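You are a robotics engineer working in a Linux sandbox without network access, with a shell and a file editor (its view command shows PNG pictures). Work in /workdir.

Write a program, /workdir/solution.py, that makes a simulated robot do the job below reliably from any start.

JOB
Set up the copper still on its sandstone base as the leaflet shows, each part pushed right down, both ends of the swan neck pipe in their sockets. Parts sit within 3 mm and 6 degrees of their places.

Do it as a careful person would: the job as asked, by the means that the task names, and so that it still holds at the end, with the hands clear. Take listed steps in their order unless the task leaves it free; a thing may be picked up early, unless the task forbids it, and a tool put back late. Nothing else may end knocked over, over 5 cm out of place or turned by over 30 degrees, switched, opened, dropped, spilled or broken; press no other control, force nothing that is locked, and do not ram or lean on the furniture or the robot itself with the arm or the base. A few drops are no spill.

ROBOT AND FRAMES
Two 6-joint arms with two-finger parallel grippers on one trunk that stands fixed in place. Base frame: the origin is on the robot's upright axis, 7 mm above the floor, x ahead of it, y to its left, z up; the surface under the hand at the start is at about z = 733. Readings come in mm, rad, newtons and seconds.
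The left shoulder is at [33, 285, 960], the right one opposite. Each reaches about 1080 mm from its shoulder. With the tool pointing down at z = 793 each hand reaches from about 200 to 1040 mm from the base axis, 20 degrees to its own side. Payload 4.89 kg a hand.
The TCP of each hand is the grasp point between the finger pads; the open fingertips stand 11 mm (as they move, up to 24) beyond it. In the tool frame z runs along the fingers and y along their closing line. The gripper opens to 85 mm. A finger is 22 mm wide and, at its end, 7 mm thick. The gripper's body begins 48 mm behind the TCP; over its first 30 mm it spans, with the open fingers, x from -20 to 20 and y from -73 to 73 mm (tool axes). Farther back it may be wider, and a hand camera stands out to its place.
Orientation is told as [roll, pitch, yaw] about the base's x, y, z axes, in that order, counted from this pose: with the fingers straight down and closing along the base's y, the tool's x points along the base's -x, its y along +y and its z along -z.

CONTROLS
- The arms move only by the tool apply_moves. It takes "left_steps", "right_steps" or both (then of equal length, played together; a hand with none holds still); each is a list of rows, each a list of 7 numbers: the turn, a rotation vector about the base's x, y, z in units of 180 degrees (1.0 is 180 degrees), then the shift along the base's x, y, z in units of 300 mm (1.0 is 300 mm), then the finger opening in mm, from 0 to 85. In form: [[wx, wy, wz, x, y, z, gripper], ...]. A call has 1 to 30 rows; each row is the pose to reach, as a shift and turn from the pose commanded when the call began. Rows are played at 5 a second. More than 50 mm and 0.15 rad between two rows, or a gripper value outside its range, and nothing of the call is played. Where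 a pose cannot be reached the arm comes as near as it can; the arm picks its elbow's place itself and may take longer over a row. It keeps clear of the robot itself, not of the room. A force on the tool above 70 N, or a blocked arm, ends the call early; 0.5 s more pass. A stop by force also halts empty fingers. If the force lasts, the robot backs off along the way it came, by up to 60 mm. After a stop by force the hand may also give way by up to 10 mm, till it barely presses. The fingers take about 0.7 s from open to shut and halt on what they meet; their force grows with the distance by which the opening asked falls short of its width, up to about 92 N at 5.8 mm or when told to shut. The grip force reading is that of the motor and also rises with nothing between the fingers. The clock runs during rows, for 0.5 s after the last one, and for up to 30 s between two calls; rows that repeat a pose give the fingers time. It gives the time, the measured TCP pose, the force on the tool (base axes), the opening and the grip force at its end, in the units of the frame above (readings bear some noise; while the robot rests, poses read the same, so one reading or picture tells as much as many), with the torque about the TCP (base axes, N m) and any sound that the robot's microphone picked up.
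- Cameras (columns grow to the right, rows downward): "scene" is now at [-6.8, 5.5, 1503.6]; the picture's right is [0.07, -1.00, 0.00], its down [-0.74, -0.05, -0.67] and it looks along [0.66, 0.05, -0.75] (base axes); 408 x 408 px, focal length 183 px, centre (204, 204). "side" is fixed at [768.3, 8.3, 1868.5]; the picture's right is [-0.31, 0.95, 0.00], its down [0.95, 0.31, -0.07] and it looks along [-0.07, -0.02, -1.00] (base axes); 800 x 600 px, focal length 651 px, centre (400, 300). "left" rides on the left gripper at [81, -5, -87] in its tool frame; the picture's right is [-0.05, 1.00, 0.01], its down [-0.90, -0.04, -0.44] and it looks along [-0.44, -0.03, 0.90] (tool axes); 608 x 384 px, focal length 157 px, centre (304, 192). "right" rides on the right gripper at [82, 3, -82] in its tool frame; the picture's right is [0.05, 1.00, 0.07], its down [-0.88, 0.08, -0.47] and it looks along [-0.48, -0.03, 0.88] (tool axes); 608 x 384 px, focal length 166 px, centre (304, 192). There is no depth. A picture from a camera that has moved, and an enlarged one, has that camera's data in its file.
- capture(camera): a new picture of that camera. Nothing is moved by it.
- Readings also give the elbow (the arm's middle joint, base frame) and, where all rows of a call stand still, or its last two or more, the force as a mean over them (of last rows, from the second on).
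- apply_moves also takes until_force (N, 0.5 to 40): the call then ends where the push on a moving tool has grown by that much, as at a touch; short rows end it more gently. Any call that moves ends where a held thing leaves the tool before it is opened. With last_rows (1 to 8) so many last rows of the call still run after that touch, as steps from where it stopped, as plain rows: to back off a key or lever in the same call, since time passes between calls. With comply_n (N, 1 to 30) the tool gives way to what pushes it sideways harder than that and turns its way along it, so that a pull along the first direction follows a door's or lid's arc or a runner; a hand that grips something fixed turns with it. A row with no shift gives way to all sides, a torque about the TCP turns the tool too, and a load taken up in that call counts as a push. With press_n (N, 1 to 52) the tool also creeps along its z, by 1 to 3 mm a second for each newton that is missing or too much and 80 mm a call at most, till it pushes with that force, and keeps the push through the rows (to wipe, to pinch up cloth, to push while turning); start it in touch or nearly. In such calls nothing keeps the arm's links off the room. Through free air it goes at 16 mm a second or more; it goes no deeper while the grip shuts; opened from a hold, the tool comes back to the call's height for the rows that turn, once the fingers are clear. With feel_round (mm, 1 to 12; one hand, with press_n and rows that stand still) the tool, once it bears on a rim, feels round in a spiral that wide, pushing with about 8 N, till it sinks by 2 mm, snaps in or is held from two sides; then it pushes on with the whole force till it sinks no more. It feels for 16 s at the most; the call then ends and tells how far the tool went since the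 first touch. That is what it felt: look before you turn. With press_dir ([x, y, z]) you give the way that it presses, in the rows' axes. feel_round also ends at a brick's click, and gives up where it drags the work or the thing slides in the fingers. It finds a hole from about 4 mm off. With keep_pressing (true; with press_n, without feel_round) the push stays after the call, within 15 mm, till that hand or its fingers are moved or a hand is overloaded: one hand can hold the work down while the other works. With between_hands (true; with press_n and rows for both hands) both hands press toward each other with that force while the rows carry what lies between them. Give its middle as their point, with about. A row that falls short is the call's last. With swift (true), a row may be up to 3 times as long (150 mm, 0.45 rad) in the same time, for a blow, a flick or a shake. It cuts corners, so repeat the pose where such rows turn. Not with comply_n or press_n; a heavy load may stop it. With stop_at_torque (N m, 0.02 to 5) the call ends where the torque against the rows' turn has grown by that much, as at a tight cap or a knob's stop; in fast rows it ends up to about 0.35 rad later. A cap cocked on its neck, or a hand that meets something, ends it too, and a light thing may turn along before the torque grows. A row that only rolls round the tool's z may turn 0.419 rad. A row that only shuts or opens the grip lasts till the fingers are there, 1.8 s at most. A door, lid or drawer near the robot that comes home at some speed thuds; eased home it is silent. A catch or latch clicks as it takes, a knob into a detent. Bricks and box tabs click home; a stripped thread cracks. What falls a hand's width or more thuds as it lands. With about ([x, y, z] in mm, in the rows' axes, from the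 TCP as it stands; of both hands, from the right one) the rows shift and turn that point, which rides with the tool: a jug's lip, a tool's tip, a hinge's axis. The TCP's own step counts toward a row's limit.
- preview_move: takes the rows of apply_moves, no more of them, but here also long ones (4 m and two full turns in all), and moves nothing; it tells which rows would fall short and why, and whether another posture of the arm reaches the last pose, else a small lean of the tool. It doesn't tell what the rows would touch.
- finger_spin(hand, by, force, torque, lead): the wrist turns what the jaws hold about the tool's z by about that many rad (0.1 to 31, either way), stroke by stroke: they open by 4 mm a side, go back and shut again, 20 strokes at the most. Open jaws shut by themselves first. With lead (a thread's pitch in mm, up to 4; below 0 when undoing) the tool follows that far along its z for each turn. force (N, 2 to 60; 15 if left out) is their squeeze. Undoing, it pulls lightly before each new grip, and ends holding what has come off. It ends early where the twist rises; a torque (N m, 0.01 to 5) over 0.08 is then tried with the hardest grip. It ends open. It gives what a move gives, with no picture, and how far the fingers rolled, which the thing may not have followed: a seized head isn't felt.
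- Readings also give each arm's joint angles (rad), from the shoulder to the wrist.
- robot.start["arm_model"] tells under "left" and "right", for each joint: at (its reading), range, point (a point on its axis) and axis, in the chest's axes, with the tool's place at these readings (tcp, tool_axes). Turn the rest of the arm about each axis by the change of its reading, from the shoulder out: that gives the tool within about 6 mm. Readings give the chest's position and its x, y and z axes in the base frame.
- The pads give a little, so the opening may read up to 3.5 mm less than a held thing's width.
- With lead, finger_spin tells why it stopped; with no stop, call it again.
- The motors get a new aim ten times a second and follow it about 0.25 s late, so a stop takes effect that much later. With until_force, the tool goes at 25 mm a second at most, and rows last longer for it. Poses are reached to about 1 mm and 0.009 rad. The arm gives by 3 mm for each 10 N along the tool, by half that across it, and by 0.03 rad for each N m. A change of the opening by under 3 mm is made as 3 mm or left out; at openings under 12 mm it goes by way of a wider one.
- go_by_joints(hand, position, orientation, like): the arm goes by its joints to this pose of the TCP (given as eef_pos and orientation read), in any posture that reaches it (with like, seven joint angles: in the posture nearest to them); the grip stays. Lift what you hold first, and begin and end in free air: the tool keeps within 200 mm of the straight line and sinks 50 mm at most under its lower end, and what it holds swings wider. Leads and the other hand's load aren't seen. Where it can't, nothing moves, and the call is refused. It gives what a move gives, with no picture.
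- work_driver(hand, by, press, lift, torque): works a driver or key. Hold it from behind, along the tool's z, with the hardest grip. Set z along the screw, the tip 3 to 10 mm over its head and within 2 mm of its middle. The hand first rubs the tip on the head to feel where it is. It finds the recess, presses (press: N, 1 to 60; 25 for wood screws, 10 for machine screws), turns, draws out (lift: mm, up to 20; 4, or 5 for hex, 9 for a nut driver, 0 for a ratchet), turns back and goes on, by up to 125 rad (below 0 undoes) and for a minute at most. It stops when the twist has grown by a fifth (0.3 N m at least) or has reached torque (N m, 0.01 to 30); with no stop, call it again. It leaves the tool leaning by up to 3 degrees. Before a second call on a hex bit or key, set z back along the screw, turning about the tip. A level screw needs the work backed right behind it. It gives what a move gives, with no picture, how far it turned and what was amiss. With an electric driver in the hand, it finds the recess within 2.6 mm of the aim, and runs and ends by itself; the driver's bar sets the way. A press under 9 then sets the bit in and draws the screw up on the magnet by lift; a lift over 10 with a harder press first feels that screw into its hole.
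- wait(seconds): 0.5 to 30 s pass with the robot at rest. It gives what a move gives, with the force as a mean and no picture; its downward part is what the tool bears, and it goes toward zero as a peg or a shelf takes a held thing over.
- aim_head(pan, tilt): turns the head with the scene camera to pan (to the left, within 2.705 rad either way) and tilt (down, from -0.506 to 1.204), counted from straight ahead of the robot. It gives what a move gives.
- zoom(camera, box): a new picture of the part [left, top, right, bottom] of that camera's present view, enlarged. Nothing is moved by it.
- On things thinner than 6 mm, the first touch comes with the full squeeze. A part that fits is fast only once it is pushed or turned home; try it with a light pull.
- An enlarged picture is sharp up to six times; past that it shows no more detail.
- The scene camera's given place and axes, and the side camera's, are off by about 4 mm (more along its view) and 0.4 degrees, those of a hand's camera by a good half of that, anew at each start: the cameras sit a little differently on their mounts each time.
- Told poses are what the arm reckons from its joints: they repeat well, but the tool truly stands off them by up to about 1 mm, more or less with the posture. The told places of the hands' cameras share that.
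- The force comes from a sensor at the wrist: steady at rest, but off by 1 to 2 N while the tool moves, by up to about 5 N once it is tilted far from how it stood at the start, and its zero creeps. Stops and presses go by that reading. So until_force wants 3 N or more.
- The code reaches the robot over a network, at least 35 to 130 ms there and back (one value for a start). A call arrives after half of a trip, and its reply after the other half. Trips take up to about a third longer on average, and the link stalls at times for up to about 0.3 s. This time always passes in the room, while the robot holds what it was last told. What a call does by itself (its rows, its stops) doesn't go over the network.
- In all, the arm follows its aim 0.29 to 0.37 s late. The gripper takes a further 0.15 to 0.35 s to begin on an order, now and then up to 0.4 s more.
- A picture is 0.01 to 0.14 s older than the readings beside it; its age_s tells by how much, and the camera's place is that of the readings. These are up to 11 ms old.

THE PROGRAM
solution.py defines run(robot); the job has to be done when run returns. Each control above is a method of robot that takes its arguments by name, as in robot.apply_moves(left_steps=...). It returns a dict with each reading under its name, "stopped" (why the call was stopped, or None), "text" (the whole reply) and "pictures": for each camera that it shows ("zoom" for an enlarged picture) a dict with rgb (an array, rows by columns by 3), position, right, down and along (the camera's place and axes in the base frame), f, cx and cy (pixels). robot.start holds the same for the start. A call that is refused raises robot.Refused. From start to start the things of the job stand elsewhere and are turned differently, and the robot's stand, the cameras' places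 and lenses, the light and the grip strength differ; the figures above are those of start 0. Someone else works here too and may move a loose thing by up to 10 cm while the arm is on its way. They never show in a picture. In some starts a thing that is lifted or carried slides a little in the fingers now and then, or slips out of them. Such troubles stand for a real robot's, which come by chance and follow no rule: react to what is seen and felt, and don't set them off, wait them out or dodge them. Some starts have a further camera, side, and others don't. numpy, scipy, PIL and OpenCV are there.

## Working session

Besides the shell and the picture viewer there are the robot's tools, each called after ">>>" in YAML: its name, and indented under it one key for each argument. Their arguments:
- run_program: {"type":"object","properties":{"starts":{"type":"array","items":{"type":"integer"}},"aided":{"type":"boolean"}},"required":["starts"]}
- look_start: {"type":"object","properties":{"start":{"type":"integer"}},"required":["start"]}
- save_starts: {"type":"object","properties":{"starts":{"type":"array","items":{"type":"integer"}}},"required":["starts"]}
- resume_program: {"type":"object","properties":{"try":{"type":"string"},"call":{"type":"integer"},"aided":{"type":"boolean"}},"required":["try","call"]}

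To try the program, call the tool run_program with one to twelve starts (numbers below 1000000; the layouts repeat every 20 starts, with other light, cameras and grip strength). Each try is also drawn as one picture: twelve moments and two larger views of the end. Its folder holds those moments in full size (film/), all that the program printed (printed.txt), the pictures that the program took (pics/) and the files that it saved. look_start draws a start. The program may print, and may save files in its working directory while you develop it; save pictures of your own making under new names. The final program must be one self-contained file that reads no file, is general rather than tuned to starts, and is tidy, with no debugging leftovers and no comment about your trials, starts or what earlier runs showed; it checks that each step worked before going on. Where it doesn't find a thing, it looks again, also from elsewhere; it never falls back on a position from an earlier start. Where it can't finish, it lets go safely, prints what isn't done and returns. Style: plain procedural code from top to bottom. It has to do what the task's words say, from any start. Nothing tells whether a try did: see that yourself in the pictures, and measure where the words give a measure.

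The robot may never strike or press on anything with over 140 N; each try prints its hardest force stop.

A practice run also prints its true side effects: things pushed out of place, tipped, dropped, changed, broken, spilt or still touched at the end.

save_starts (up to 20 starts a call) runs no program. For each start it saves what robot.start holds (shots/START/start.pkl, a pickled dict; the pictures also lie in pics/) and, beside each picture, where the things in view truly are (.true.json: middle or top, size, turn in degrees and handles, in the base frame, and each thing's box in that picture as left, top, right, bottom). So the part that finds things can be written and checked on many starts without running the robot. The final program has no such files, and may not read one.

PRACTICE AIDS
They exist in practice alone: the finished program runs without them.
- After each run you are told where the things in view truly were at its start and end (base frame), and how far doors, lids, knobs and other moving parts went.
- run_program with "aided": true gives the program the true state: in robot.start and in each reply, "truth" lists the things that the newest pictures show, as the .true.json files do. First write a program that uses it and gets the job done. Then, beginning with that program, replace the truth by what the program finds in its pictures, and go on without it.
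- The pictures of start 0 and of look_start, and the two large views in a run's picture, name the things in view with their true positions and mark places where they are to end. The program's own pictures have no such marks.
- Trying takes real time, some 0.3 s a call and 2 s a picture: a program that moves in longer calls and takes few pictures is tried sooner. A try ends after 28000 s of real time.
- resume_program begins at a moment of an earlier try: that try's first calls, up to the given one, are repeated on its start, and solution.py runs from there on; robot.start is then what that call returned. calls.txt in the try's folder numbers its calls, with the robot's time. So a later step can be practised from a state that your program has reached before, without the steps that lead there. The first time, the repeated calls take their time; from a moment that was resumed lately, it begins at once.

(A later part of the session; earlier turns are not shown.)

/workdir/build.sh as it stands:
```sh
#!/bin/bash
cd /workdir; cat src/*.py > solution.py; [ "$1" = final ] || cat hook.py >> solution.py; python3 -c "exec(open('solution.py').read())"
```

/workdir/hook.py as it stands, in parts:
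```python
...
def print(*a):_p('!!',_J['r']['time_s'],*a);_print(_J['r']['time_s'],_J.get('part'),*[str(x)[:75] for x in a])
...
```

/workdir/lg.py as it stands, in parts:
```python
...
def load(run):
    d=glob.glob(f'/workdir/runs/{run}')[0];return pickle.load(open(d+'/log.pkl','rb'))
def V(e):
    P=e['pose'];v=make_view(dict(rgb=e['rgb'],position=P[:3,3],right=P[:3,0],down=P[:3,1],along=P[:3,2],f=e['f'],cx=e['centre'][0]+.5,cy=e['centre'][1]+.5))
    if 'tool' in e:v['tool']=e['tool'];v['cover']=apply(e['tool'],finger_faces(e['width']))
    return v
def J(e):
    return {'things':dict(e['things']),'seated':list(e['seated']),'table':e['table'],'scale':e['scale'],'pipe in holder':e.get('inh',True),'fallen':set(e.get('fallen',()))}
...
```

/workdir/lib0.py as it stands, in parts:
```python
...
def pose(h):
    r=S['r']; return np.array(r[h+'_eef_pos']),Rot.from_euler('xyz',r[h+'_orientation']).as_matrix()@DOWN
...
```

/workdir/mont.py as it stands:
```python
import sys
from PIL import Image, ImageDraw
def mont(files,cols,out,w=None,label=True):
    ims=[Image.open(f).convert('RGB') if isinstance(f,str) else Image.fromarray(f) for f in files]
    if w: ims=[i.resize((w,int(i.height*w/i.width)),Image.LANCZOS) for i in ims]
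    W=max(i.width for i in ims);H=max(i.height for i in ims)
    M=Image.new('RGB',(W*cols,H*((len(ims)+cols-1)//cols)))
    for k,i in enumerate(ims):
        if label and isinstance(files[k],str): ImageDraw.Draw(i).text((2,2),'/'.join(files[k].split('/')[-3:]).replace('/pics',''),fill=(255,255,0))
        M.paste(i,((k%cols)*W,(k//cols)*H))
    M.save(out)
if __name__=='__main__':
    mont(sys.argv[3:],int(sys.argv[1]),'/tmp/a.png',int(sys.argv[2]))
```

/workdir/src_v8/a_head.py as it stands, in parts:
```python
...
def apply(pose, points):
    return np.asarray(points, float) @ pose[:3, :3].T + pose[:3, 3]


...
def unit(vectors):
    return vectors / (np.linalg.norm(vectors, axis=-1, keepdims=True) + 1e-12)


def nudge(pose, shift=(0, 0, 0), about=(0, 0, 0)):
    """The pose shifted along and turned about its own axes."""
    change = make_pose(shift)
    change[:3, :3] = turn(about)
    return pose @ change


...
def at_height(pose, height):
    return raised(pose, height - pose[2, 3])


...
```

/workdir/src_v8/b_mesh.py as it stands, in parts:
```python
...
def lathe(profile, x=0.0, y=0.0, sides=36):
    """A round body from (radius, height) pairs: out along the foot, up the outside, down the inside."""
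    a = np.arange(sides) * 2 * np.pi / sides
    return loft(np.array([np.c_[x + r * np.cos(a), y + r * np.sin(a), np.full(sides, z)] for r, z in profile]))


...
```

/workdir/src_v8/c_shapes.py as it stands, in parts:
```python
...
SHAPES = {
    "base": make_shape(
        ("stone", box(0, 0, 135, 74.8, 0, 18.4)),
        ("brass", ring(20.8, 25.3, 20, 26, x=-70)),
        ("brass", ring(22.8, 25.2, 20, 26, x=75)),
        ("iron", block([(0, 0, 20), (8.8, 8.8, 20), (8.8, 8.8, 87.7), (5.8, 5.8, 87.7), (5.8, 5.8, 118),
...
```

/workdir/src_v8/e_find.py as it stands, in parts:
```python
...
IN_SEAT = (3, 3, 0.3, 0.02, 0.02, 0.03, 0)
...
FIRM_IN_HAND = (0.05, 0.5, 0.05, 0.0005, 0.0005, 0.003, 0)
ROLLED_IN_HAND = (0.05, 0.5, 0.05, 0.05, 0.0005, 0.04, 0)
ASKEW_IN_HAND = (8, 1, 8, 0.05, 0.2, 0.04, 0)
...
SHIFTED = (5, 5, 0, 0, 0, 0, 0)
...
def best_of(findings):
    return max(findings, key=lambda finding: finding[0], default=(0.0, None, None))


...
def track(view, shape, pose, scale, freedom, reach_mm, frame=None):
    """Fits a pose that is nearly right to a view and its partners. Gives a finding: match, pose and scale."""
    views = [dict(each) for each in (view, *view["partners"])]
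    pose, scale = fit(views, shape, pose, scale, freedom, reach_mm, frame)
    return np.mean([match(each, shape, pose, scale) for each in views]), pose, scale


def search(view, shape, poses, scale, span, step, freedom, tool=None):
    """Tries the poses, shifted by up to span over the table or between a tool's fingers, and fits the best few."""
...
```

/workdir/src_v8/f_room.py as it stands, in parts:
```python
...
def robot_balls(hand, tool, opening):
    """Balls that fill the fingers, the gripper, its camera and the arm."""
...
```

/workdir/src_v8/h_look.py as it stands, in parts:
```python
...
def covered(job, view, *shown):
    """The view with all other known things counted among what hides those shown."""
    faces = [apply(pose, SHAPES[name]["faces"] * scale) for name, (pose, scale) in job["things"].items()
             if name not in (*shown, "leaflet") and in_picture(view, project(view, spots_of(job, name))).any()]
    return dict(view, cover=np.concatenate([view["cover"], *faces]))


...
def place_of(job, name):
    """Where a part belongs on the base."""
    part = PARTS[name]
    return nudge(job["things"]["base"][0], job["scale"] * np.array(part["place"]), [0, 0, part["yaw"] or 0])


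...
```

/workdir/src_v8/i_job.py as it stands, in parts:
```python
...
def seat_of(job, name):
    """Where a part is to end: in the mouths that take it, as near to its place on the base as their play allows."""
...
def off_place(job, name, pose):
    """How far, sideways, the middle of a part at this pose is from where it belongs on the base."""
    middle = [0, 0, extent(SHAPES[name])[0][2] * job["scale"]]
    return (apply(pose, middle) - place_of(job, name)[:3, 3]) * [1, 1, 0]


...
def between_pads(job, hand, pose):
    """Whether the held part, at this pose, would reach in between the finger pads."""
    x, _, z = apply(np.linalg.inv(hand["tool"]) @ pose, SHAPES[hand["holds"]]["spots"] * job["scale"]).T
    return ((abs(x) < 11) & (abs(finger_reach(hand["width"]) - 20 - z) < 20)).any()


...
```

```bash
cd /workdir; ./build.sh; cat dev.py | head -30; cat > t33.py <<'E'
from lg import *
import os
for d in sorted(glob.glob('runs/051_start315')+glob.glob('runs/049_start306')):
    L=load(os.path.basename(d))
    print(d)
    for i,e in enumerate(L):
        if e['part']=='pipe':print(i,e['tag'],e['t'],e.get('holds'),e['rgb'].shape,round(e['f']))
E
python3 t33.py
```

```text
import os,pickle,glob,json,sys,time
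import numpy as np,cv2
from mont import mont
def load_src(g,names=None):
    for f in sorted(glob.glob('/workdir/src/*.py')):
        if names is None or f.split('/')[-1][0] in names: exec(compile(open(f).read(),f,'exec'),g)
load_src(globals())
def view_of(p):
    v=make_view(p);v['tag']=p.get('tag')
    if 'hand' in p:
        T=np.eye(4);T[:3,3],T[:3,:3]=p['poses'][p['hand']];v['tool']=T;v['hand']=p['hand'];v['width']=p['widths'][p['hand']]
    return v
def draw(view,items,k=1,gamma=0.7,n=900):
    im=(255*(view['rgb']/255.)**gamma).astype(np.uint8)
    im=cv2.resize(im,None,fx=k,fy=k,interpolation=cv2.INTER_CUBIC)
    for shape,pose,s in items:
        _,px,_=outline_in_view(view,shape,pose,s,n)
        for q in (px+0.5)*k-0.5: im[int(round(q[1])),int(round(q[0]))]=(0,255,0)
    return im
runs/049_start306
74 look_before_taking 432.2 None (384, 608, 3) 213
75 look_between_fingers 436.2 None (384, 608, 3) 246
76 check_base 442.8 pipe (384, 608, 3) 210
77 headclose 442.8 pipe (408, 408, 3) 1192
78 insert 448.9 pipe (384, 608, 3) 248
79 headclose 448.9 pipe (408, 408, 3) 1175
80 base_has_moved 473.4 pipe (384, 608, 3) 305
81 check_placed 479.5 None (384, 608, 3) 336
82 headclose 479.5 None (408, 408, 3) 1192
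83 check_base 483.0 None (384, 608, 3) 434
84 still_seated 483.0 None (384, 608, 3) 738
85 check_base 485.3 None (384, 608, 3) 530
86 still_seated 485.3 None (384, 608, 3) 771
runs/051_start315
58 look_before_taking 368.6 None (384, 608, 3) 199
59 look_between_fingers 372.8 None (384, 608, 3) 238
60 check_base 379.5 pipe (384, 608, 3) 200
61 headclose 379.5 pipe (408, 408, 3) 936
62 insert 385.9 pipe (384, 608, 3) 239
63 headclose 385.9 pipe (408, 408, 3) 936
64 base_has_moved 414.0 pipe (384, 608, 3) 306
65 check_placed 421.1 None (384, 608, 3) 326
66 headclose 421.1 None (408, 408, 3) 936
67 check_base 423.6 None (384, 608, 3) 372
68 still_seated 423.6 None (384, 608, 3) 717
69 check_base 425.9 None (384, 608, 3) 406
70 still_seated 425.9 None (384, 608, 3) 874
```

```bash
cd /workdir; cat > t33.py <<'E'
from lg import *
import os
def pair(L,i):
    a,b=L[i],L[i+1];job=J(b);v=V(a);h=V(b)
    hand=dict(name=a['hand'],side=1 if a['hand']=='left' else -1,tool=a['tool'],width=a['width'],mount=np.linalg.inv(a['tool'])@a['pose'],holds=a['holds'],load=a['load'],aim=a['tool'],misses=1)
    balls = [lathe([(0, z - r), (r, z - r / 2), (r, z + r / 2), (0, z + r)], x, y, 8) for x, y, z, r in robot_balls(hand, hand["tool"], hand["width"]) if r > 25]
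    h['cover']=np.concatenate([h['cover'],*balls]);h=covered(job,h,'pipe')
    v,h=dict(v,play=.05),dict(h,play=.15)
    return job,hand,[dict(v,partners=[h]),dict(h,partners=[v])]
if __name__=='__main__':
  for d in sorted(sum([glob.glob('runs/'+a) for a in sys.argv[1:]],[])):
    if not os.path.exists(d+'/log.pkl'):continue
    L=load(os.path.basename(d))
    for i,e in enumerate(L[:-1]):
        if e.get('holds')=='pipe' and e['tag'] in('check_base','insert') and L[i+1]['tag']=='headclose':
            job,hand,vs=pair(L,i);tool=e['tool'];pose=tool@e['load'];size=job['things']['pipe'][1];S=SHAPES['pipe']
            if e['tag']=='check_base':P0=e['load']
            ref=tool@P0
            def desc(f):
                D=np.linalg.inv(ref)@f[1];ends=apply(D,np.array([[-72.5,0,52],[0,0,82.6],[72.5,0,0]])*size)-np.array([[-72.5,0,52],[0,0,82.6],[72.5,0,0]])*size
                return f"{f[0]:.2f} sl({ends[1][0]:+.1f},{ends[1][1]:+.1f},{ends[1][2]:+.1f}) long({ends[2][0]:+.1f},{ends[2][1]:+.1f})"
            k=track(vs[0],S,pose,size,ROLLED_IN_HAND,2,tool)
            fr=best_of(track(vs[0],S,nudge(tool,about=[r,0,0])@np.linalg.inv(tool)@ref,size,ASKEW_IN_HAND,2,tool) for r in(-.06,0,.06))
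            sight=unit((pose[:3,3]-vs[1]['pose'][:3,3]))@pose[:3,:3]
            print(os.path.basename(d)[-8:],e['tag'][:6],'|',desc(k),'|',desc(fr),'| sight %.2f'%abs(sight[0]))
E
python3 t33.py '051_*' '049_*'
```

```text
start300 check_ | 0.85 sl(+0.0,+0.1,-0.0) long(+0.0,-0.6) | 0.85 sl(+0.1,+0.1,+0.0) long(+0.6,-0.4) | sight 0.78
start300 insert | 0.79 sl(+0.0,+0.2,-0.0) long(+0.0,-1.5) | 0.79 sl(+0.2,+0.2,-0.2) long(+0.2,-1.4) | sight 0.72
start301 check_ | 0.68 sl(+0.0,-0.1,-0.0) long(+0.0,-1.6) | 0.88 sl(+1.1,+0.0,+1.6) long(+3.2,+0.2) | sight 0.11
start301 insert | 0.79 sl(+1.0,-0.2,+1.7) long(+3.2,+1.0) | 0.85 sl(+0.3,-0.2,+0.1) long(+2.5,+0.3) | sight 0.17
start302 check_ | 0.78 sl(+0.0,-0.1,+0.0) long(+0.0,-2.4) | 0.83 sl(+0.3,-0.2,-0.4) long(-1.2,-6.3) | sight 0.72
start302 insert | 0.82 sl(+0.0,-0.0,+0.0) long(+0.1,-5.6) | 0.81 sl(+0.0,-0.1,-0.2) long(-2.0,-6.3) | sight 0.72
start303 check_ | 0.80 sl(+0.0,-0.0,+0.0) long(+0.1,-1.5) | 0.81 sl(+1.1,+0.0,+1.1) long(+0.9,-4.8) | sight 0.05
start303 insert | 0.79 sl(+0.1,-0.1,+0.0) long(+0.1,-3.3) | 0.81 sl(+0.5,-0.1,+0.1) long(+1.0,-0.0) | sight 0.02
start304 check_ | 0.77 sl(+0.0,-0.3,-0.0) long(+0.0,-0.5) | 0.77 sl(+0.5,-0.3,+0.2) long(-0.0,-0.6) | sight 0.78
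start304 insert | 0.70 sl(+0.0,-0.3,-0.0) long(+0.0,+0.8) | 0.71 sl(+0.5,-0.3,+0.3) long(+1.0,+1.0) | sight 0.78
start304 check_ | 0.81 sl(+0.0,+0.0,+0.0) long(+0.0,+0.5) | 0.85 sl(+1.3,+0.0,-0.2) long(-0.3,+0.8) | sight 0.82
start304 insert | 0.70 sl(+0.0,+0.0,+0.0) long(+0.0,+0.9) | 0.74 sl(+0.1,-0.0,+0.8) long(-1.6,+2.7) | sight 0.78
start305 check_ | 0.90 sl(-0.0,+0.2,-0.0) long(-0.0,+0.1) | 0.90 sl(-0.0,+0.2,-0.3) long(+0.1,+0.1) | sight 0.27
start305 insert | 0.89 sl(-0.0,+0.1,-0.0) long(-0.0,-0.8) | 0.90 sl(+0.1,+0.1,-0.3) long(+0.1,-0.3) | sight 0.22
start306 check_ | 0.87 sl(+0.0,+0.1,-0.0) long(+0.0,-4.9) | 0.88 sl(+0.2,+0.1,-0.6) long(-0.0,-3.9) | sight 0.14
start306 insert | 0.86 sl(-0.0,+0.1,-0.1) long(-0.0,-0.8) | 0.87 sl(-0.3,+0.1,-0.6) long(+0.5,+0.8) | sight 0.19
start307 check_ | 0.87 sl(+0.0,-0.2,+0.0) long(+0.0,-0.1) | 0.86 sl(+0.2,-0.2,+0.4) long(+0.2,-0.1) | sight 0.14
start307 insert | 0.85 sl(+0.0,-0.1,+0.0) long(+0.1,-0.0) | 0.85 sl(+0.6,-0.1,+0.3) long(+0.7,-0.0) | sight 0.14
start309 check_ | 0.79 sl(+0.0,+0.0,+0.0) long(+0.0,+2.2) | 0.82 sl(+1.4,+0.0,+1.1) long(+2.4,-0.1) | sight 0.65
start309 insert | 0.84 sl(+0.0,-0.0,+0.0) long(+0.0,-0.2) | 0.84 sl(+0.1,-0.0,+0.2) long(+0.0,-0.1) | sight 0.60
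start308 check_ | 0.84 sl(+0.0,-0.2,-0.0) long(+0.0,+0.9) | 0.84 sl(+0.2,-0.2,+0.3) long(+0.2,+0.9) | sight 0.78
start308 insert | 0.74 sl(+0.0,-0.1,+0.0) long(+0.0,+1.7) | 0.74 sl(+1.1,-0.2,+1.1) long(+1.8,+1.4) | sight 0.72
start310 check_ | 0.91 sl(-0.0,-0.3,+0.0) long(-0.0,+0.3) | 0.91 sl(-0.0,-0.3,+0.1) long(-0.0,+0.3) | sight 0.04
start310 insert | 0.86 sl(+0.0,-0.2,-0.0) long(-0.0,-3.3) | 0.89 sl(+0.1,-0.2,-0.6) long(+0.7,+0.5) | sight 0.14
start310 check_ | 0.82 sl(+0.0,+0.2,-0.0) long(+0.0,-2.7) | 0.89 sl(+0.9,+0.3,-1.5) long(+2.3,+3.4) | sight 0.20
start310 insert | 0.84 sl(+0.7,+0.2,-1.2) long(+2.6,+3.1) | 0.86 sl(+1.0,+0.3,-1.6) long(+2.3,+1.1) | sight 0.14
start311 check_ | 0.87 sl(+0.0,-0.0,+0.0) long(+0.0,-2.0) | 0.87 sl(+0.1,+0.0,+1.3) long(+0.2,-2.6) | sight 0.02
start311 insert | 0.86 sl(+0.0,-0.1,+0.0) long(+0.0,-4.1) | 0.87 sl(+0.3,-0.2,+0.6) long(+0.5,-2.0) | sight 0.09
start312 check_ | 0.83 sl(+0.0,+0.1,+0.0) long(+0.1,-3.0) | 0.87 sl(+1.0,+0.0,+0.8) long(+0.2,+0.5) | sight 0.28
start312 insert | 0.86 sl(+0.1,-0.0,+0.0) long(+0.1,-0.3) | 0.85 sl(+0.4,-0.1,+0.2) long(+0.2,+0.1) | sight 0.32
start313 check_ | 0.83 sl(-0.0,+0.0,+0.0) long(-0.0,-0.1) | 0.83 sl(+0.1,+0.0,+0.2) long(+0.2,-0.1) | sight 0.78
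start313 insert | 0.69 sl(-0.0,+0.0,+0.0) long(-0.0,+0.7) | 0.69 sl(+0.3,+0.0,+0.5) long(+0.4,+0.7) | sight 0.72
start314 check_ | 0.74 sl(-0.0,+0.2,-0.0) long(-0.0,+0.3) | 0.76 sl(-1.0,+0.2,+1.1) long(-0.9,+0.6) | sight 0.79
start314 insert | 0.64 sl(-0.0,+0.1,-0.0) long(-0.0,-1.1) | 0.67 sl(-1.2,+0.1,+0.8) long(-2.4,+5.1) | sight 0.79
start315 check_ | 0.82 sl(+0.0,-0.3,-0.0) long(+0.1,+6.3) | 0.87 sl(+2.0,-0.3,+1.6) long(+2.6,+1.5) | sight 0.43
start315 insert | 0.88 sl(+0.1,-0.4,+0.0) long(+0.0,+1.7) | 0.88 sl(+0.4,-0.3,+0.3) long(+0.7,+0.1) | sight 0.34
start316 check_ | 0.86 sl(+0.0,-0.0,-0.0) long(+0.0,+3.6) | 0.86 sl(+0.3,+0.3,-0.5) long(+0.4,+3.2) | sight 0.55
start316 insert | 0.82 sl(+0.0,-0.3,-0.0) long(+0.1,+4.7) | 0.85 sl(+0.8,-0.2,-0.4) long(+1.2,+3.7) | sight 0.46
start316 check_ | 0.84 sl(+0.0,+0.5,+0.0) long(+0.0,+4.5) | 0.88 sl(+0.2,+0.2,-0.4) long(+1.9,+1.7) | sight 0.41
start316 insert | 0.83 sl(+0.0,+0.2,-0.0) long(+0.0,+2.2) | 0.85 sl(+0.0,+0.2,-0.3) long(+1.8,-0.1) | sight 0.47
start316 check_ | 0.64 sl(-0.0,-0.0,+0.0) long(+0.0,+1.0) | 0.74 sl(-0.4,-0.0,+0.1) long(+4.0,-6.3) | sight 0.41
start316 insert | 0.67 sl(-1.2,+0.3,+2.9) long(+4.6,-5.8) | 0.83 sl(+0.1,+0.0,-0.4) long(+6.0,-8.2) | sight 0.46
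start316 check_ | 0.84 sl(-0.0,+0.0,+0.0) long(-0.0,-0.3) | 0.85 sl(-1.0,+0.0,-0.4) long(-1.8,+1.7) | sight 0.55
start316 insert | 0.83 sl(-0.1,-0.2,+0.0) long(-0.1,+1.5) | 0.84 sl(-0.8,-0.2,-0.5) long(-1.0,+2.9) | sight 0.46
start317 check_ | 0.87 sl(-0.0,+0.1,-0.0) long(-0.0,-0.6) | 0.88 sl(-1.0,+0.2,+1.0) long(-0.8,+1.4) | sight 0.40
start317 insert | 0.88 sl(-0.0,+0.2,+0.0) long(-0.0,+0.8) | 0.87 sl(-0.7,+0.2,+0.5) long(-0.8,+2.2) | sight 0.45
start318 check_ | 0.82 sl(-0.1,+0.1,+0.0) long(-0.1,-0.5) | 0.85 sl(-1.1,+0.1,+1.0) long(-0.4,+0.3) | sight 0.12
start318 insert | 0.89 sl(-0.1,+0.1,-0.0) long(-0.1,-1.5) | 0.90 sl(-1.0,+0.0,+0.4) long(-0.6,+2.2) | sight 0.18
start319 check_ | 0.79 sl(+0.0,+0.0,-0.0) long(+0.0,-2.1) | 0.81 sl(-0.1,-0.0,-0.1) long(+0.3,-2.1) | sight 0.81
start319 insert | 0.74 sl(+0.0,+0.0,-0.0) long(-0.0,-0.2) | 0.74 sl(+0.3,+0.1,+0.2) long(+1.1,+3.7) | sight 0.76
start319 check_ | 0.77 sl(+0.0,+0.0,-0.0) long(+0.0,-1.1) | 0.83 sl(+0.9,+0.1,-0.4) long(-0.8,-4.5) | sight 0.81
start319 insert | 0.75 sl(+1.0,+0.1,-0.2) long(-0.3,-5.3) | 0.75 sl(+1.0,+0.0,-0.2) long(-0.4,+0.6) | sight 0.76
```

```bash
cd /workdir; cat > t34.py <<'E'
from t33 import *
import re
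S=SHAPES['pipe']
E=np.array([[-72.5,0,52],[0,0,82.6],[72.5,0,0]])
def posed(seat,s,a,m,b):
    # plane through three y offsets
    A=np.c_[np.ones(3),E[:,0]*s,E[:,2]*s];y0,yaw,rl=np.linalg.solve(A,[a,m,b])
    return nudge(seat,[0,y0,0],[-rl,0,yaw])
for d in sorted(sum([glob.glob('runs/'+a) for a in sys.argv[1:]],[])):
    if not os.path.exists(d+'/log.pkl'):continue
    tr=open(d+'/trace.txt').read();m=re.search(r'END pipe (.*)',tr)
    if not m:continue
    L=load(os.path.basename(d))
    ids=[i for i,e in enumerate(L[:-1]) if e['part']=='pipe' and e['tag']=='check_placed' and L[i+1]['tag']=='headclose']
    for i in ids:
        job,hand,vs=pair(L,i);s=job['scale'];seat=seat_of(job,'pipe');B=place_of(job,'pipe')
        vs[0]=covered(job,vs[0],'pipe');vs[1]['partners']=[dict(vs[0],partners=[])]
        def desc(f):
            return f"{f[0]:.2f} "+str(apply(np.linalg.inv(B)@f[1],E*s)[:,1].round(1))+' mid %.1f'%(off_place(job,'pipe',f[1])@B[:3,1])
        pose=at_height(job['things']['pipe'][0],seat[2,3])
        old=best_of([track(vs[0],S,pose,s,IN_SEAT,1.5),search(vs[0],S,[pose,seat],s,5,1,IN_SEAT)])
        good=best_of(track(vs[0],S,posed(seat,s,0,m_,0),s,IN_SEAT,1) for m_ in np.arange(-6,6.1,1.5))
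        bad=best_of(search(v,S,[posed(seat,s,a,m_,b) for a in(-13,0,13) for b in(-13,0,13) if a or b for m_ in range(-12,13,3)],s,3,1,IN_SEAT) for v in vs)
        j2=J(L[-1]);sock=(seat_of(j2,'pipe')-place_of(j2,'pipe'))[:3,3]@B[:3,1]
        print(os.path.basename(d)[-3:],desc(old),'|',desc(good),'|',desc(bad),'| sock %.1f'%sock,'| T',m.group(1).split()[1:4:2] if i==ids[-1] else '')
E
python3 t34.py '051_*' '049_*'
```

```text
300 0.81 [-0.8 -1.6 -3.5] mid -1.9 | 0.80 [ 1.7 -1.5 -0.4] mid -0.2 | 0.70 [ -6.8  -2.  -11.4] mid -6.4 | sock -0.2 | T ['-1.63', '2']
301 0.80 [-0.4 -1.5 -2.4] mid -1.4 | 0.82 [-0.  -1.5 -1.7] mid -1.1 | 0.67 [ 9.7 -0.2  7.9] mid 5.4 | sock -0.2 | T ['-0.26', '1']
302 0.86 [ 0.6 -2.2 -1.9] mid -1.2 | 0.86 [ 0.8 -2.3 -1.6] mid -1.1 | 0.69 [ -3.7  -1.9 -15. ] mid -6.6 | sock -0.4 | T ['-1.53', '2']
303 0.81 [-1.4 -2.3 -3.5] mid -2.4 | 0.81 [ 0.7 -2.1 -1. ] mid -0.8 | 0.74 [ -5.9  -2.5 -10.5] mid -6.1 | sock 0.4 | T ['-0.48', '2']
304 0.76 [-1.  -2.6 -3.7] mid -2.5 | 0.76 [-0.3 -2.6 -2.5] mid -1.9 | 0.56 [ 9.  -3.7  7.6] mid 3.8 | sock -0.2 | T 
304 0.78 [ 0.4 -1.8 -1.5] mid -1.0 | 0.78 [ 1.  -1.8 -0.8] mid -0.6 | 0.59 [11.4 -2.  10.5] mid 6.1 | sock -0.2 | T ['-0.09', '2']
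305 0.87 [ 0.5 -1.4 -1.1] mid -0.7 | 0.87 [ 0.5 -1.4 -1.1] mid -0.7 | 0.71 [-11.1  -1.1 -11.8] mid -7.6 | sock 0.4 | T ['-1.33', '2']
306 0.86 [-0.2 -1.  -3.1] mid -1.4 | 0.86 [-0.2 -1.1 -3.1] mid -1.5 | 0.77 [ 8.3 -0.5  6.8] mid 4.5 | sock -0.1 | T ['-1.21', '1']
307 0.80 [ 0.3 -1.6 -1.6] mid -1.0 | 0.80 [ 1.3 -1.8 -0.9] mid -0.6 | 0.72 [ 9.  -0.8  8.5] mid 5.2 | sock -0.0 | T ['-0.6', '1']
309 0.88 [ 0.2 -2.2 -0.9] mid -1.1 | 0.88 [ 0.4 -2.2 -0.5] mid -0.9 | 0.75 [ -5.5  -2.2 -11. ] mid -6.0 | sock -0.5 | T ['-2.44', '2']
308 0.75 [ 1.3 -0.2 -0.2] mid 0.2 | 0.75 [ 1.3 -0.2 -0.2] mid 0.3 | 0.59 [-8.5 -4.9  1.1] mid -4.2 | sock 0.3 | T ['-0.39', '1']
310 0.83 [-1.2 -2.  -4.6] mid -2.6 | 0.83 [ 0.4 -2.  -1.5] mid -1.1 | 0.73 [-6.9 -2.5 -9.3] mid -6.0 | sock 0.1 | T 
310 0.85 [ 0.  -0.9 -1. ] mid -0.6 | 0.85 [ 0.1 -0.9 -0.8] mid -0.6 | 0.68 [-6.6 -1.5 -8.2] mid -5.2 | sock 0.1 | T ['-0.72', '1']
311 0.81 [ 0.2 -1.9 -4.2] mid -1.9 | 0.82 [ 1.2 -1.9 -2.2] mid -1.0 | 0.77 [ 7.6 -1.4  6.6] mid 3.9 | sock 0.0 | T ['-0.38', '2']
312 0.82 [-0.1 -0.8 -5.2] mid -1.9 | 0.82 [ 1.1 -0.8 -3.1] mid -0.9 | 0.75 [ 7.9 -0.7  8.7] mid 4.9 | sock 0.0 | T ['-0.58', '1']
313 0.71 [ 0.8 -2.6 -2.6] mid -1.5 | 0.71 [ 1.  -2.6 -2.4] mid -1.4 | 0.52 [-8.6 -6.3 -0.1] mid -5.1 | sock -0.4 | T ['-1.47', '2']
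314 0.74 [ 0.3 -1.2 -0.8] mid -0.6 | 0.74 [ 1.1 -1.1  0.8] mid 0.2 | 0.59 [-7.  -1.6 -9.4] mid -5.7 | sock 0.5 | T ['-0.67', '2']
315 0.63 [ 0.6 -0.8 -3. ] mid -1.1 | 0.58 [ 2.   1.3 -1.4] mid 0.7 | 0.85 [ -2.3  -0.  -19.5] mid -6.8 | sock -1.7 | T ['-7.24', '11']
316 0.79 [3.1 3.1 1.9] mid 2.7 | 0.79 [ 1.1  3.1 -1.8] mid 0.9 | 0.66 [7.6 3.9 6.1] mid 5.8 | sock -0.9 | T 
316 0.75 [-3.4 -3.7 -3.4] mid -3.5 | 0.77 [-2.1 -3.7 -1.1] mid -2.4 | 0.80 [ 4.4 -2.8  6.4] mid 2.3 | sock -0.9 | T 
316 0.83 [ 0.3 -1.3 -1.1] mid -0.7 | 0.83 [ 0.3 -1.3 -1.1] mid -0.7 | 0.66 [ 7.5 -0.2  6.7] mid 4.4 | sock -0.9 | T ['-0.84', '1']
317 0.84 [ 1.7 -1.1 -0.4] mid -0.0 | 0.84 [ 1.7 -1.1 -0.4] mid -0.0 | 0.79 [ -5.4  -1.  -11.9] mid -5.8 | sock 0.2 | T ['-0.6', '2']
318 0.86 [-0.6 -2.2 -2.9] mid -2.0 | 0.85 [ 0.4 -2.2 -1.2] mid -1.1 | 0.70 [ 4.2 -2.5 14.1] mid 4.8 | sock 0.4 | T ['-1.33', '2']
319 0.69 [-1.3 -3.2 -4.5] mid -3.0 | 0.73 [ 1.5 -3.  -0.4] mid -0.8 | 0.54 [ -3.   -3.7 -17.1] mid -7.7 | sock -1.3 | T 
319 0.76 [ 0.3 -1.  -1. ] mid -0.6 | 0.76 [-0.1 -1.  -2.1] mid -1.0 | 0.66 [ 6.7 -0.7 13.2] mid 6.0 | sock -1.3 | T ['0.06', '1']
```

```bash
cd /workdir; for d in runs/0[1-4]*; do [ -f $d/trace.txt ] || continue; grep -q "GRIP pipe" $d/trace.txt || continue; r=$(grep -c ROLLED_IN_HAND $d/solution.py); h=$(grep -c "SEED" $d/solution.py); echo -n "$(basename $d) R$r H$h: "; awk '/GRIP pipe/{f=1} f' $d/trace.txt | awk '/HIGH pipe/{print;exit} 1' | grep -E "FEEL|load change|HIGH" | sed -E 's/ +/ /g; s/load change \[[^]]*\] \[ ?([-0-9.]+).*/r\1/' | tr '\n' '|' | cut -c1-100; echo; done | grep H0 | cut -c1-110
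```

```text
010_start100 R0 H0: 
010_start101 R0 H0:  r0.| r-0.| HIGH pipe 0.1 320.9|
010_start106 R0 H0:  r0.| r-0.| HIGH pipe -0.3 296.8|
010_start114 R0 H0:  r-0.| r0.| HIGH pipe -0.2 286.0|
010_start123 R0 H0:  r0.| r0.| HIGH pipe 5.8 279.1|
011_start122 R0 H0:  r-0.| r-0.| HIGH pipe 0.2 301.4|
011_start123 R0 H0:  r0.| r-0.| HIGH pipe -0.5 295.2|
013_start122 R0 H0:  r0.| r-0.| r-0.| r-0.| r0.| r-0.| r-0.| r-0.| r0.| r-0.| r-0.| r-0.| r0.| r-0.| r-0.| r-0
014_start122 R0 H0: 
015_start122 R0 H0:  r-0.2| r0.| r-0.| HIGH pipe -1.1 355.0|
016_start140 R0 H0:  r0.| r-0.| HIGH pipe 0.2 403.9|
016_start142 R0 H0:  r0.| r-0.| HIGH pipe -0.1 332.9|
016_start143 R0 H0:  r-0.| r0.| HIGH pipe -0.2 369.7|
016_start145 R0 H0:  r0.| r-0.| HIGH pipe -1.2 367.3|
016_start146 R0 H0:  r0.| r-0.| HIGH pipe -0.7 336.9|
016_start147 R0 H0:  r-0.| r0.| HIGH pipe -0.3 323.1|
016_start148 R0 H0:  r-0.| r0.| HIGH pipe -1.1 326.9|
016_start149 R0 H0:  r0.| r0.| HIGH pipe 0.3 312.6|
016_start150 R0 H0:  r-0.| r-0.| r0.| r-0.| r-0.| r0.|
018_start122 R0 H0:  r-0.| r0.| r0.| r0.|
019_start147 R0 H0:  r0.| r0.| HIGH pipe -0.5 326.5|
020_start141 R2 H0:  r-1.| r0.9| HIGH pipe -0.2 372.3|
020_start144 R2 H0:  r0.9| r-1.3| HIGH pipe -0.1 307.4|
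020_start150 R2 H0:  r0.1| r-0.| HIGH pipe 0.2 330.1|
020_start151 R2 H0:  r1.| r-1.1| HIGH pipe -0.3 333.3|
020_start152 R2 H0:  r-0.2| r-3.| FEEL [-3.2 2.2 -5.9]| HIGH pipe 4.2 381.5|
020_start153 R2 H0:  r0.3| r-0.7| FEEL [-3.7 2.8 -7.7]| HIGH pipe 0.2 345.9|
020_start154 R2 H0:  r-0.2| r0.8| HIGH pipe 0.3 331.0|
020_start155 R2 H0:  r0.7| r0.9| HIGH pipe -0.1 351.9|
020_start156 R2 H0:  r0.7| r0.4| HIGH pipe -0.3 350.8|
020_start157 R2 H0:  r0.7| r-2.| HIGH pipe -0.5 320.8|
020_start158 R2 H0:  r-0.3| r-1.| HIGH pipe 0.6 322.4|
020_start159 R2 H0:  r-0.6| r0.2| HIGH pipe -0.5 359.5|
021_start152 R0 H0:  r0.| r-0.| HIGH pipe -0.2 346.9|
021_start153 R0 H0:  r-0.| r-0.| HIGH pipe -0.6 328.6|
021_start158 R0 H0:  r0.| r-0.| HIGH pipe 0.6 309.1|
021_start159 R0 H0:  r0.| r0.| HIGH pipe 0.2 319.9|
021_start160 R0 H0:  r0.| r-0.| HIGH pipe 0.1 342.2|
021_start161 R0 H0:  r0.3| r-1.5| HIGH pipe 0.0 327.0|
021_start162 R0 H0:  r0.| r-0.| HIGH pipe -0.0 355.7|
021_start163 R0 H0:  r-0.| r0.| HIGH pipe -0.7 302.6|
021_start164 R0 H0:  r1.6| r0.| HIGH pipe -0.7 299.8|
021_start165 R0 H0:  r0.| r0.| HIGH pipe -0.0 343.3|
021_start166 R0 H0:  r0.| r0.| FEEL [ 3.5 -1.6 -6.8]| HIGH pipe -0.3 398.1|
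021_start167 R0 H0:  r-4.4| r-0.| HIGH pipe -0.1 349.4|
023_start167 R2 H0:  r-6.7| r0.| HIGH pipe 0.2 326.8|
042_start9 R2 H0:  r0.6| r-0.| HIGH pipe -0.0 521.7|
043_start10 R2 H0:  r0.3| r-0.| FEEL [ -3.1 -0.2 -10.8]| HIGH pipe -0.5 773.2|
044_start11 R2 H0:  r0.7| r-0.| HIGH pipe -0.3 853.9|
046_start210 R2 H0:  r-1.3| r1.3| HIGH pipe -1.1 369.7|
046_start212 R2 H0:  r-3.| r0.| FEEL [-1. -1.3 -9.2]| HIGH pipe 0.1 366.4|
046_start218 R2 H0:  r-1.8| r0.| HIGH pipe -0.4 421.8|
047_start210 R2 H0:  r0.9| r-0.| FEEL [-1.9 -2.2 -0.2]| HIGH pipe 2.8 574.5|
049_start300 R2 H0:  r0.5| r0.| HIGH pipe -0.2 361.3|
049_start301 R2 H0:  r0.4| r0.| HIGH pipe 1.7 360.7|
049_start302 R2 H0:  r1.8| r0.| HIGH pipe -0.3 402.5|
049_start303 R2 H0:  r-1.2| r-0.| HIGH pipe -0.5 799.9|
049_start304 R2 H0:  r-0.2| r0.| HIGH pipe -0.3 431.4|
049_start305 R2 H0:  r0.6| r0.| HIGH pipe 0.2 349.6|
049_start306 R2 H0:  r-3.6| r0.| FEEL [-2.5 1.4 -7.1]| HIGH pipe -0.6 473.4|
049_start307 R2 H0:  r-0.1| r0.| HIGH pipe -0.2 359.3|
049_start309 R2 H0:  r1.3| r-0.| HIGH pipe -0.6 347.4|
```

```bash
cd /workdir; ls -d runs/022* runs/023*; for d in runs/021_start167 runs/023_start167 runs/021_start166; do echo == $d; awk '/GRIP pipe/{f=1} f' $d/trace.txt | grep -v "ease dev\|align_head" | cut -c1-110 | head -32 | grep -v "dome\|cooler"; done
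```

```text
runs/022_start167
runs/022_start168
runs/022_start169
runs/022_start170
runs/022_start171
runs/022_start172
runs/022_start173
runs/022_start174
runs/022_start175
runs/022_start176
runs/022_start177
runs/022_start178
runs/023_start167
== runs/021_start167
312.2 GRIP pipe right [ 954.3 -158.4  847.4] yaw 63 lean -29
    55 refind T holder 0.94 [-0.7 -0.9 -0. ] 0.998
    55 refind T base 0.94 [-0.3  0.  -0. ] 1.001
321.4 GRIP pipe right [ 953.5 -159.3  847.4] yaw 63 lean -29
    lower 8 False z 847.2 dev [ 0.2 -0.2 -0.2] [0.3, 0.5, 0.3]
    56 take T pipe 0.85 [0.5 0.5 0. ] 1.003
    56 take pipe 0.85 [0. 0. 0.] 1.002
    58 check_load T pipe 0.76 [0.  0.1 0. ] 1.003
    58 check_load pipe 0.77 [ -3.4 -46.7   6.3] 1.003
    58 check_load pipe 0.79 [ -3.8 -47.3   6.1] 1.003
    58 check_load pipe 0.89 [-4.1  0.1  0.2] 1.003
    58 check_load pipe 0.89 [-0.   0.2 -0.2] 1.003
    load change [-0.6  7.  -0.2] [-4.4  0.   1.7] w 16.4
    58 refind T base 0.99 [ 0.7 -0.8  0. ] 0.999
    60 check_load T pipe 0.87 [ 0.  -0.1  0. ] 1.003
    60 check_load pipe 0.86 [-23.1 -42.6   6.3] 1.003
    60 check_load pipe 0.86 [-23.2 -42.6   6.3] 1.003
    60 check_load pipe 0.86 [-0.8 -1.   0.5] 1.003
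    60 check_load pipe 0.87 [-0.6 -0.8  0.3] 1.003
    load change [ 0. -0. -0.] [-0.  0.  0.] w 16.4
    lower 4 True z 847.0 dev [ 0.4 -0.   0. ] [0.5, 0.3, -0.3]
    lower 15 True z 846.9 dev [-0.1  0.3  0. ] [0.8, 1.2, 0.3]
    HIGH pipe -0.1 349.4
== runs/023_start167
293.1 GRIP pipe right [ 954.  -156.1  847.6] yaw 63 lean -14
    59 refind T holder 0.93 [ 1.1 -0.1  0. ] 0.999
    59 refind T base 0.96 [ 0.5 -0.3  0. ] 0.999
302.1 GRIP pipe right [ 953.5 -159.3  847.9] yaw 63 lean -29
    lower 8 False z 848.0 dev [0.2 0.2 0.1] [-0.3, 0.8, 0.5]
    60 take T pipe 0.84 [-0.2  0.2  0. ] 1.000
    60 take pipe 0.84 [-0. -0.  0.] 1.000
    62 check_load T pipe 0.74 [-1.5  0.2  0.1] 1.000
    62 check_load pipe 0.60 [ -1.9 -43.2   6. ] 1.000
    62 check_load pipe 0.75 [ -3.3 -46.8   7.3] 1.000
    62 check_load pipe 0.88 [-8.7  0.2  0.7] 1.000
    62 check_load pipe 0.88 [-0.1 -0.   0. ] 1.000
    load change [-0.9 10.9 -1.3] [-6.7  0.   2.5] w 16.4
    62 refind T base 0.92 [0.1 0.1 0. ] 1.000
    bare 0.7
    bare 0.74
    64 check_load T pipe 0.88 [-0.1  0.  -0. ] 1.000
    64 check_load pipe 0.88 [ -4.1 -46.5   6.2] 1.000
    64 check_load pipe 0.88 [ -4.1 -46.5   6.3] 1.000
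    64 check_load pipe 0.88 [ 0.3  0.1 -0.2] 1.000
    64 check_load pipe 0.88 [ 0.3  0.4 -0.4] 1.000
    load change [-0.   0.1  0. ] [ 0. -0.  0.] w 16.4
    lower 4 True z 999.4 dev [-0.   0.2  0. ] [-0.1, 0.2, 1.0]
    lower 15 True z 999.4 dev [-0.5 -0.3  0. ] [0.4, 0.0, 2.5]
    HIGH pipe 0.2 326.8
    65 base_has_moved base 0.95 [-0.2 -0.  -0. ] 1.001
== runs/021_start166
350.4 GRIP pipe right [ 906.3 -353.6  859.5] yaw 109 lean -0
    52 refind T holder 0.71 [ 0.3 -1.1 -0. ] 0.998
    52 refind holder 0.79 [ 1.4 -4.2  0. ] 0.999
    52 with_riders T holder 0.85 [-0. -0. -0.] 0.998
    52 refind T base 0.91 [-1.2 -0.7  0. ] 0.999
359.4 GRIP pipe right [ 907.7 -357.8  859.5] yaw 110 lean -0
    lower 8 False z 859.7 dev [-0.1 -0.2  0.2] [-0.1, 0.0, -0.8]
    53 take T pipe 0.85 [0.  0.1 0. ] 0.997
    53 take pipe 0.85 [-0.  0.  0.] 0.997
    55 check_load T pipe 0.85 [-0. -0.  0.] 0.997
    55 check_load pipe 0.86 [  4.6 -37.4  12.2] 0.997
    55 check_load pipe 0.86 [  4.2 -37.6  11.6] 0.997
    55 check_load pipe 0.86 [1.6 0.1 0. ] 0.997
    55 check_load pipe 0.86 [-1.5 -0.1 -0. ] 0.997
    load change [ 0.  0. -0.] [ 0.  -0.   0.1] w 16.8
    55 refind T base 0.91 [ 0.9 -0.4  0. ] 1.000
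    57 check_load T pipe 0.84 [-0.1  0.  -0. ] 0.997
    57 check_load pipe 0.87 [ 10.2 -37.6  11.2] 0.997
    57 check_load pipe 0.86 [  5.4 -38.1  11.8] 0.997
    57 check_load pipe 0.86 [ 0.4 -0.1 -0. ] 0.997
    57 check_load pipe 0.87 [-0.   0.1  0. ] 0.997
    load change [-0.   0.1  0. ] [ 0.  -0.  -0.1] w 16.8
    lower 4 True z 1027.3 dev [-0.5  0.4  0. ] [0.0, -0.1, 0.5]
    lower 6 True z 1026.9 dev [-0.9  0.5  0. ] [-0.1, 0.3, 0.6]
    lower 9 True z 1021.8 dev [-0.9  0.4  0. ] [-0.5, 0.4, 1.3]
396.2 STOP stopped in row 2 (right hand): it sank and bears again, or is held from two side [(array([ 440.1,  
```

```bash
cd /workdir; cat > t35.py <<'E'
from t33 import *
from multiprocessing import Pool
S=SHAPES['pipe'];E=np.array([[-72.5,0,52],[0,0,82.6],[72.5,0,0]])
def one(d):
    out=[]
    if not os.path.exists(d+'/log.pkl'):return out
    L=load(os.path.basename(d))
    for i,e in enumerate(L[:-1]):
        if e.get('holds')=='pipe' and e['tag'] in('check_base','insert') and L[i+1]['tag']=='headclose':
            job,hand,vs=pair(L,i);tool=e['tool'];size=job['things']['pipe'][1]
            if e['tag']=='check_base':P0=e['load']
            ref=pose=tool@P0;hand['load']=P0
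            def desc(f):
                D=np.linalg.inv(ref)@f[1];ends=apply(D,E*size)-E*size
                return f"{f[0]:.2f} sl({ends[1][0]:+.1f},{ends[1][2]:+.1f}) lg({ends[2][0]:+.1f},{ends[2][1]:+.1f})"
            ks=[track(vs[0],S,pose,size,FIRM_IN_HAND,r,tool)[0] for r in(2,4)]
            # head aligned on the pipe itself
            h=dict(vs[1],partners=[],play=0)
            def aligned(p):
                sc,seen,_=search(h,S,[p],size,3,.5,SHIFTED)
                h2=dict(h,pose=p@np.linalg.inv(seen)@h['pose'],play=.15)
                return track(dict(vs[0],partners=[h2]),S,p,size,FIRM_IN_HAND,1.5,tool)[0]
            prof=[aligned(nudge(tool,about=r*P0[:3,0])@P0) for r in np.arange(-4,4.1)*.025]
            slid=kept=track(vs[0],S,pose,size,FIRM_IN_HAND,2,tool)
            rounds = [(each, [0, 0.42, 0], (0, 20), 14) for each in vs]+[(each, 0.3 * hand["load"][:3, 0], (0,), 10) for each in vs[1:]]
            for each, most, depths, span in rounds + [(vs[-1], [0, 0.12, 0], (0,), 6)]:
                poses = [nudge(tool, [0, 0, depth], share * np.array(most)) @ np.linalg.inv(tool) @ slid[1] for depth in depths for share in np.linspace(-1, 1, 13)]
                found = search(each, S, poses, size, span, span / 12, ASKEW_IN_HAND, tool)
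                if found[0] > slid[0] and between_pads(job, hand, found[1]):slid = found
            out.append(' '.join([os.path.basename(d)[-3:],e['tag'][:3],'%.2f %.2f |'%tuple(ks),' '.join('%2.0f'%(100*p) for p in prof),'|',desc(slid)]))
    return out
if __name__=='__main__':
    for o in Pool(4).map(one,sorted(sum([glob.glob('runs/'+a) for a in sys.argv[1:]],[]))):
        for l in o:print(l)
E
nproc; time python3 t35.py '051_*' '049_*' '023_*' 046_start212
```

```text
2
167 che 0.74 0.74 | 83 75 75 73 74 74 73 70 64 | 0.88 sl(-0.2,+0.8) lg(-0.4,-9.6)
167 ins 0.77 0.77 | 85 82 80 77 76 74 72 66 63 | 0.88 sl(-0.5,+0.6) lg(-0.3,-9.5)
212 che 0.89 0.89 | 84 84 86 89 89 89 88 86 81 | 0.89 sl(+0.0,+0.0) lg(+0.0,-0.2)
212 ins 0.87 0.87 | 84 84 82 86 87 85 83 79 75 | 0.87 sl(-0.0,+0.0) lg(+0.0,-0.3)
300 che 0.85 0.85 | 76 79 83 84 84 84 81 77 72 | 0.85 sl(+0.0,-0.0) lg(+0.0,+0.1)
300 ins 0.80 0.79 | 77 78 78 79 80 79 78 75 73 | 0.80 sl(-0.0,+0.0) lg(-0.0,+0.2)
301 che 0.68 0.68 | 80 79 80 81 81 83 80 77 76 | 0.87 sl(+1.1,+1.8) lg(+3.2,+0.4)
301 ins 0.81 0.81 | 78 78 79 80 79 79 77 73 69 | 0.85 sl(+0.3,+0.1) lg(+2.5,+0.2)
302 che 0.73 0.73 | 78 82 81 78 75 71 69 69 65 | 0.83 sl(+0.5,-0.1) lg(-1.8,-6.5)
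302 ins 0.72 0.72 | 75 79 78 79 73 72 69 71 65 | 0.82 sl(+0.4,-0.3) lg(-1.5,-6.1)
303 che 0.81 0.81 | 78 80 80 81 80 79 81 77 77 | 0.81 sl(+1.0,+1.5) lg(+1.2,-4.1)
303 ins 0.81 0.81 | 76 79 79 81 81 81 80 79 78 | 0.81 sl(+0.6,+0.3) lg(+0.6,-0.2)
304 che 0.77 0.77 | 69 70 73 77 78 77 75 71 67 | 0.77 sl(+0.7,+0.5) lg(+0.9,-0.4)
304 ins 0.69 0.69 | 63 65 68 67 68 70 68 68 62 | 0.71 sl(+0.6,+0.4) lg(+1.2,+1.2)
304 che 0.82 0.81 | 68 72 75 81 83 82 81 76 75 | 0.85 sl(+1.1,+0.0) lg(+0.2,+0.6)
304 ins 0.68 0.68 | 65 69 69 70 69 71 71 69 68 | 0.75 sl(+0.2,+0.7) lg(-1.3,+2.3)
305 che 0.89 0.89 | 85 87 88 90 89 89 86 85 84 | 0.90 sl(+0.0,-0.3) lg(+0.1,+0.2)
305 ins 0.89 0.89 | 84 84 87 89 90 88 90 88 89 | 0.91 sl(+0.1,-0.3) lg(+0.1,-0.2)
306 che 0.89 0.89 | 87 88 87 89 89 90 90 86 85 | 0.90 sl(+0.2,-0.0) lg(+1.2,-0.9)
306 ins 0.87 0.87 | 86 85 85 87 87 88 85 81 79 | 0.88 sl(-0.3,-0.7) lg(+0.5,+1.3)
307 che 0.87 0.87 | 79 74 76 85 87 84 78 75 62 | 0.87 sl(+0.0,+0.0) lg(+0.0,+0.0)
307 ins 0.86 0.86 | 70 71 73 80 86 79 75 73 63 | 0.86 sl(+0.0,+0.0) lg(+0.1,+0.0)
309 che 0.81 0.82 | 62 76 79 87 87 83 76 71 64 | 0.84 sl(+3.1,+4.1) lg(+2.1,+0.3)
309 ins 0.84 0.84 | 54 69 79 84 84 79 76 68 60 | 0.84 sl(-0.0,+0.0) lg(-0.0,+0.2)
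308 che 0.84 0.84 | 64 67 69 80 84 84 82 79 62 | 0.85 sl(-0.1,-0.3) lg(-0.6,+0.9)
308 ins 0.74 0.75 | 54 60 60 64 73 75 74 71 58 | 0.75 sl(-0.0,-0.1) lg(-0.8,+1.2)
310 che 0.90 0.90 | 83 87 88 88 89 90 89 88 83 | 0.91 sl(-0.1,+0.0) lg(+0.1,+2.2)
310 ins 0.87 0.87 | 83 86 88 86 87 88 85 81 78 | 0.90 sl(+0.2,-0.7) lg(+0.9,+0.5)
310 che 0.83 0.83 | 82 84 84 85 84 85 85 85 86 | 0.89 sl(+0.9,-1.5) lg(+2.3,+3.4)
310 ins 0.81 0.81 | 79 81 82 82 82 82 81 82 82 | 0.87 sl(+1.1,-1.6) lg(+2.5,+2.0)
311 che 0.87 0.87 | 83 85 86 88 88 88 88 85 83 | 0.88 sl(+0.4,+0.8) lg(+0.0,-2.0)
311 ins 0.88 0.88 | 83 86 86 87 88 88 86 87 83 | 0.88 sl(+0.3,+0.6) lg(+0.5,-2.0)
312 che 0.86 0.86 | 78 79 82 86 87 87 86 83 80 | 0.87 sl(+1.0,+0.7) lg(+0.6,+0.4)
312 ins 0.86 0.86 | 78 80 84 85 86 86 83 82 80 | 0.86 sl(+0.0,+0.0) lg(+0.0,-0.2)
313 che 0.83 0.83 | 64 66 71 83 83 82 76 71 60 | 0.83 sl(+0.1,+0.2) lg(+0.2,-0.1)
313 ins 0.69 0.69 | 51 50 57 67 70 66 63 57 55 | 0.69 sl(+0.2,+0.5) lg(+0.3,+0.6)
314 che 0.74 0.74 | 59 61 66 75 76 75 73 66 59 | 0.76 sl(-0.8,+1.0) lg(+0.2,+0.4)
314 ins 0.66 0.66 | 52 59 61 64 65 63 64 64 64 | 0.66 sl(-0.8,+0.7) lg(-1.0,-0.8)
315 che 0.68 0.70 | 76 80 84 89 89 89 88 86 82 | 0.87 sl(+0.9,+0.4) lg(+1.0,+4.6)
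315 ins 0.88 0.88 | 80 84 85 88 88 88 87 87 84 | 0.88 sl(+0.4,+0.3) lg(+0.7,+0.1)
316 che 0.81 0.81 | 62 70 72 76 82 84 85 81 75 | 0.85 sl(+0.5,-0.1) lg(-0.3,+3.7)
316 ins 0.71 0.71 | 52 73 74 76 81 81 83 81 77 | 0.84 sl(+0.8,-0.4) lg(+1.2,+3.6)
316 che 0.85 0.85 | 75 78 82 82 85 85 84 80 77 | 0.89 sl(-0.1,-0.1) lg(+1.6,+2.7)
316 ins 0.83 0.83 | 72 77 78 82 83 83 81 82 78 | 0.86 sl(+0.0,-0.3) lg(+2.0,-0.2)
316 che 0.65 0.65 | 65 65 65 65 66 65 65 65 61 | 0.83 sl(-1.5,+3.1) lg(+4.9,-7.5)
316 ins 0.71 0.71 | 70 73 72 72 72 70 69 65 62 | 0.83 sl(-0.1,-0.7) lg(+6.7,-9.0)
316 che 0.83 0.83 | 70 70 76 80 84 85 81 74 66 | 0.84 sl(-1.1,-0.4) lg(-2.0,+1.8)
316 ins 0.82 0.82 | 67 71 78 82 83 83 82 77 75 | 0.84 sl(-0.8,-0.4) lg(-0.9,+2.8)
317 che 0.88 0.88 | 84 85 87 89 90 88 86 84 81 | 0.90 sl(-0.9,+0.7) lg(-1.2,+0.6)
317 ins 0.87 0.87 | 79 82 86 87 87 87 86 84 81 | 0.87 sl(-0.0,+0.0) lg(-0.0,+0.3)
318 che 0.83 0.83 | 82 86 87 87 88 88 87 85 84 | 0.86 sl(-1.2,+1.7) lg(-1.0,+0.8)
318 ins 0.89 0.89 | 86 86 89 89 90 90 89 88 87 | 0.90 sl(-0.9,+0.4) lg(-0.4,-0.4)
319 che 0.80 0.80 | 74 72 75 82 83 84 82 78 67 | 0.80 sl(+0.0,-0.0) lg(+0.0,-0.2)
319 ins 0.74 0.73 | 64 63 67 73 75 74 74 66 62 | 0.74 sl(+0.0,+0.0) lg(+0.0,-0.0)
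319 che 0.77 0.77 | 75 80 80 78 77 76 73 69 64 | 0.83 sl(+0.8,-0.6) lg(-1.1,-0.9)
319 ins 0.69 0.69 | 68 71 69 64 70 70 66 64 60 | 0.75 sl(+1.1,-0.1) lg(+0.2,-5.1)
real	6m32.338s
user	12m46.560s
sys	0m10.351s
```

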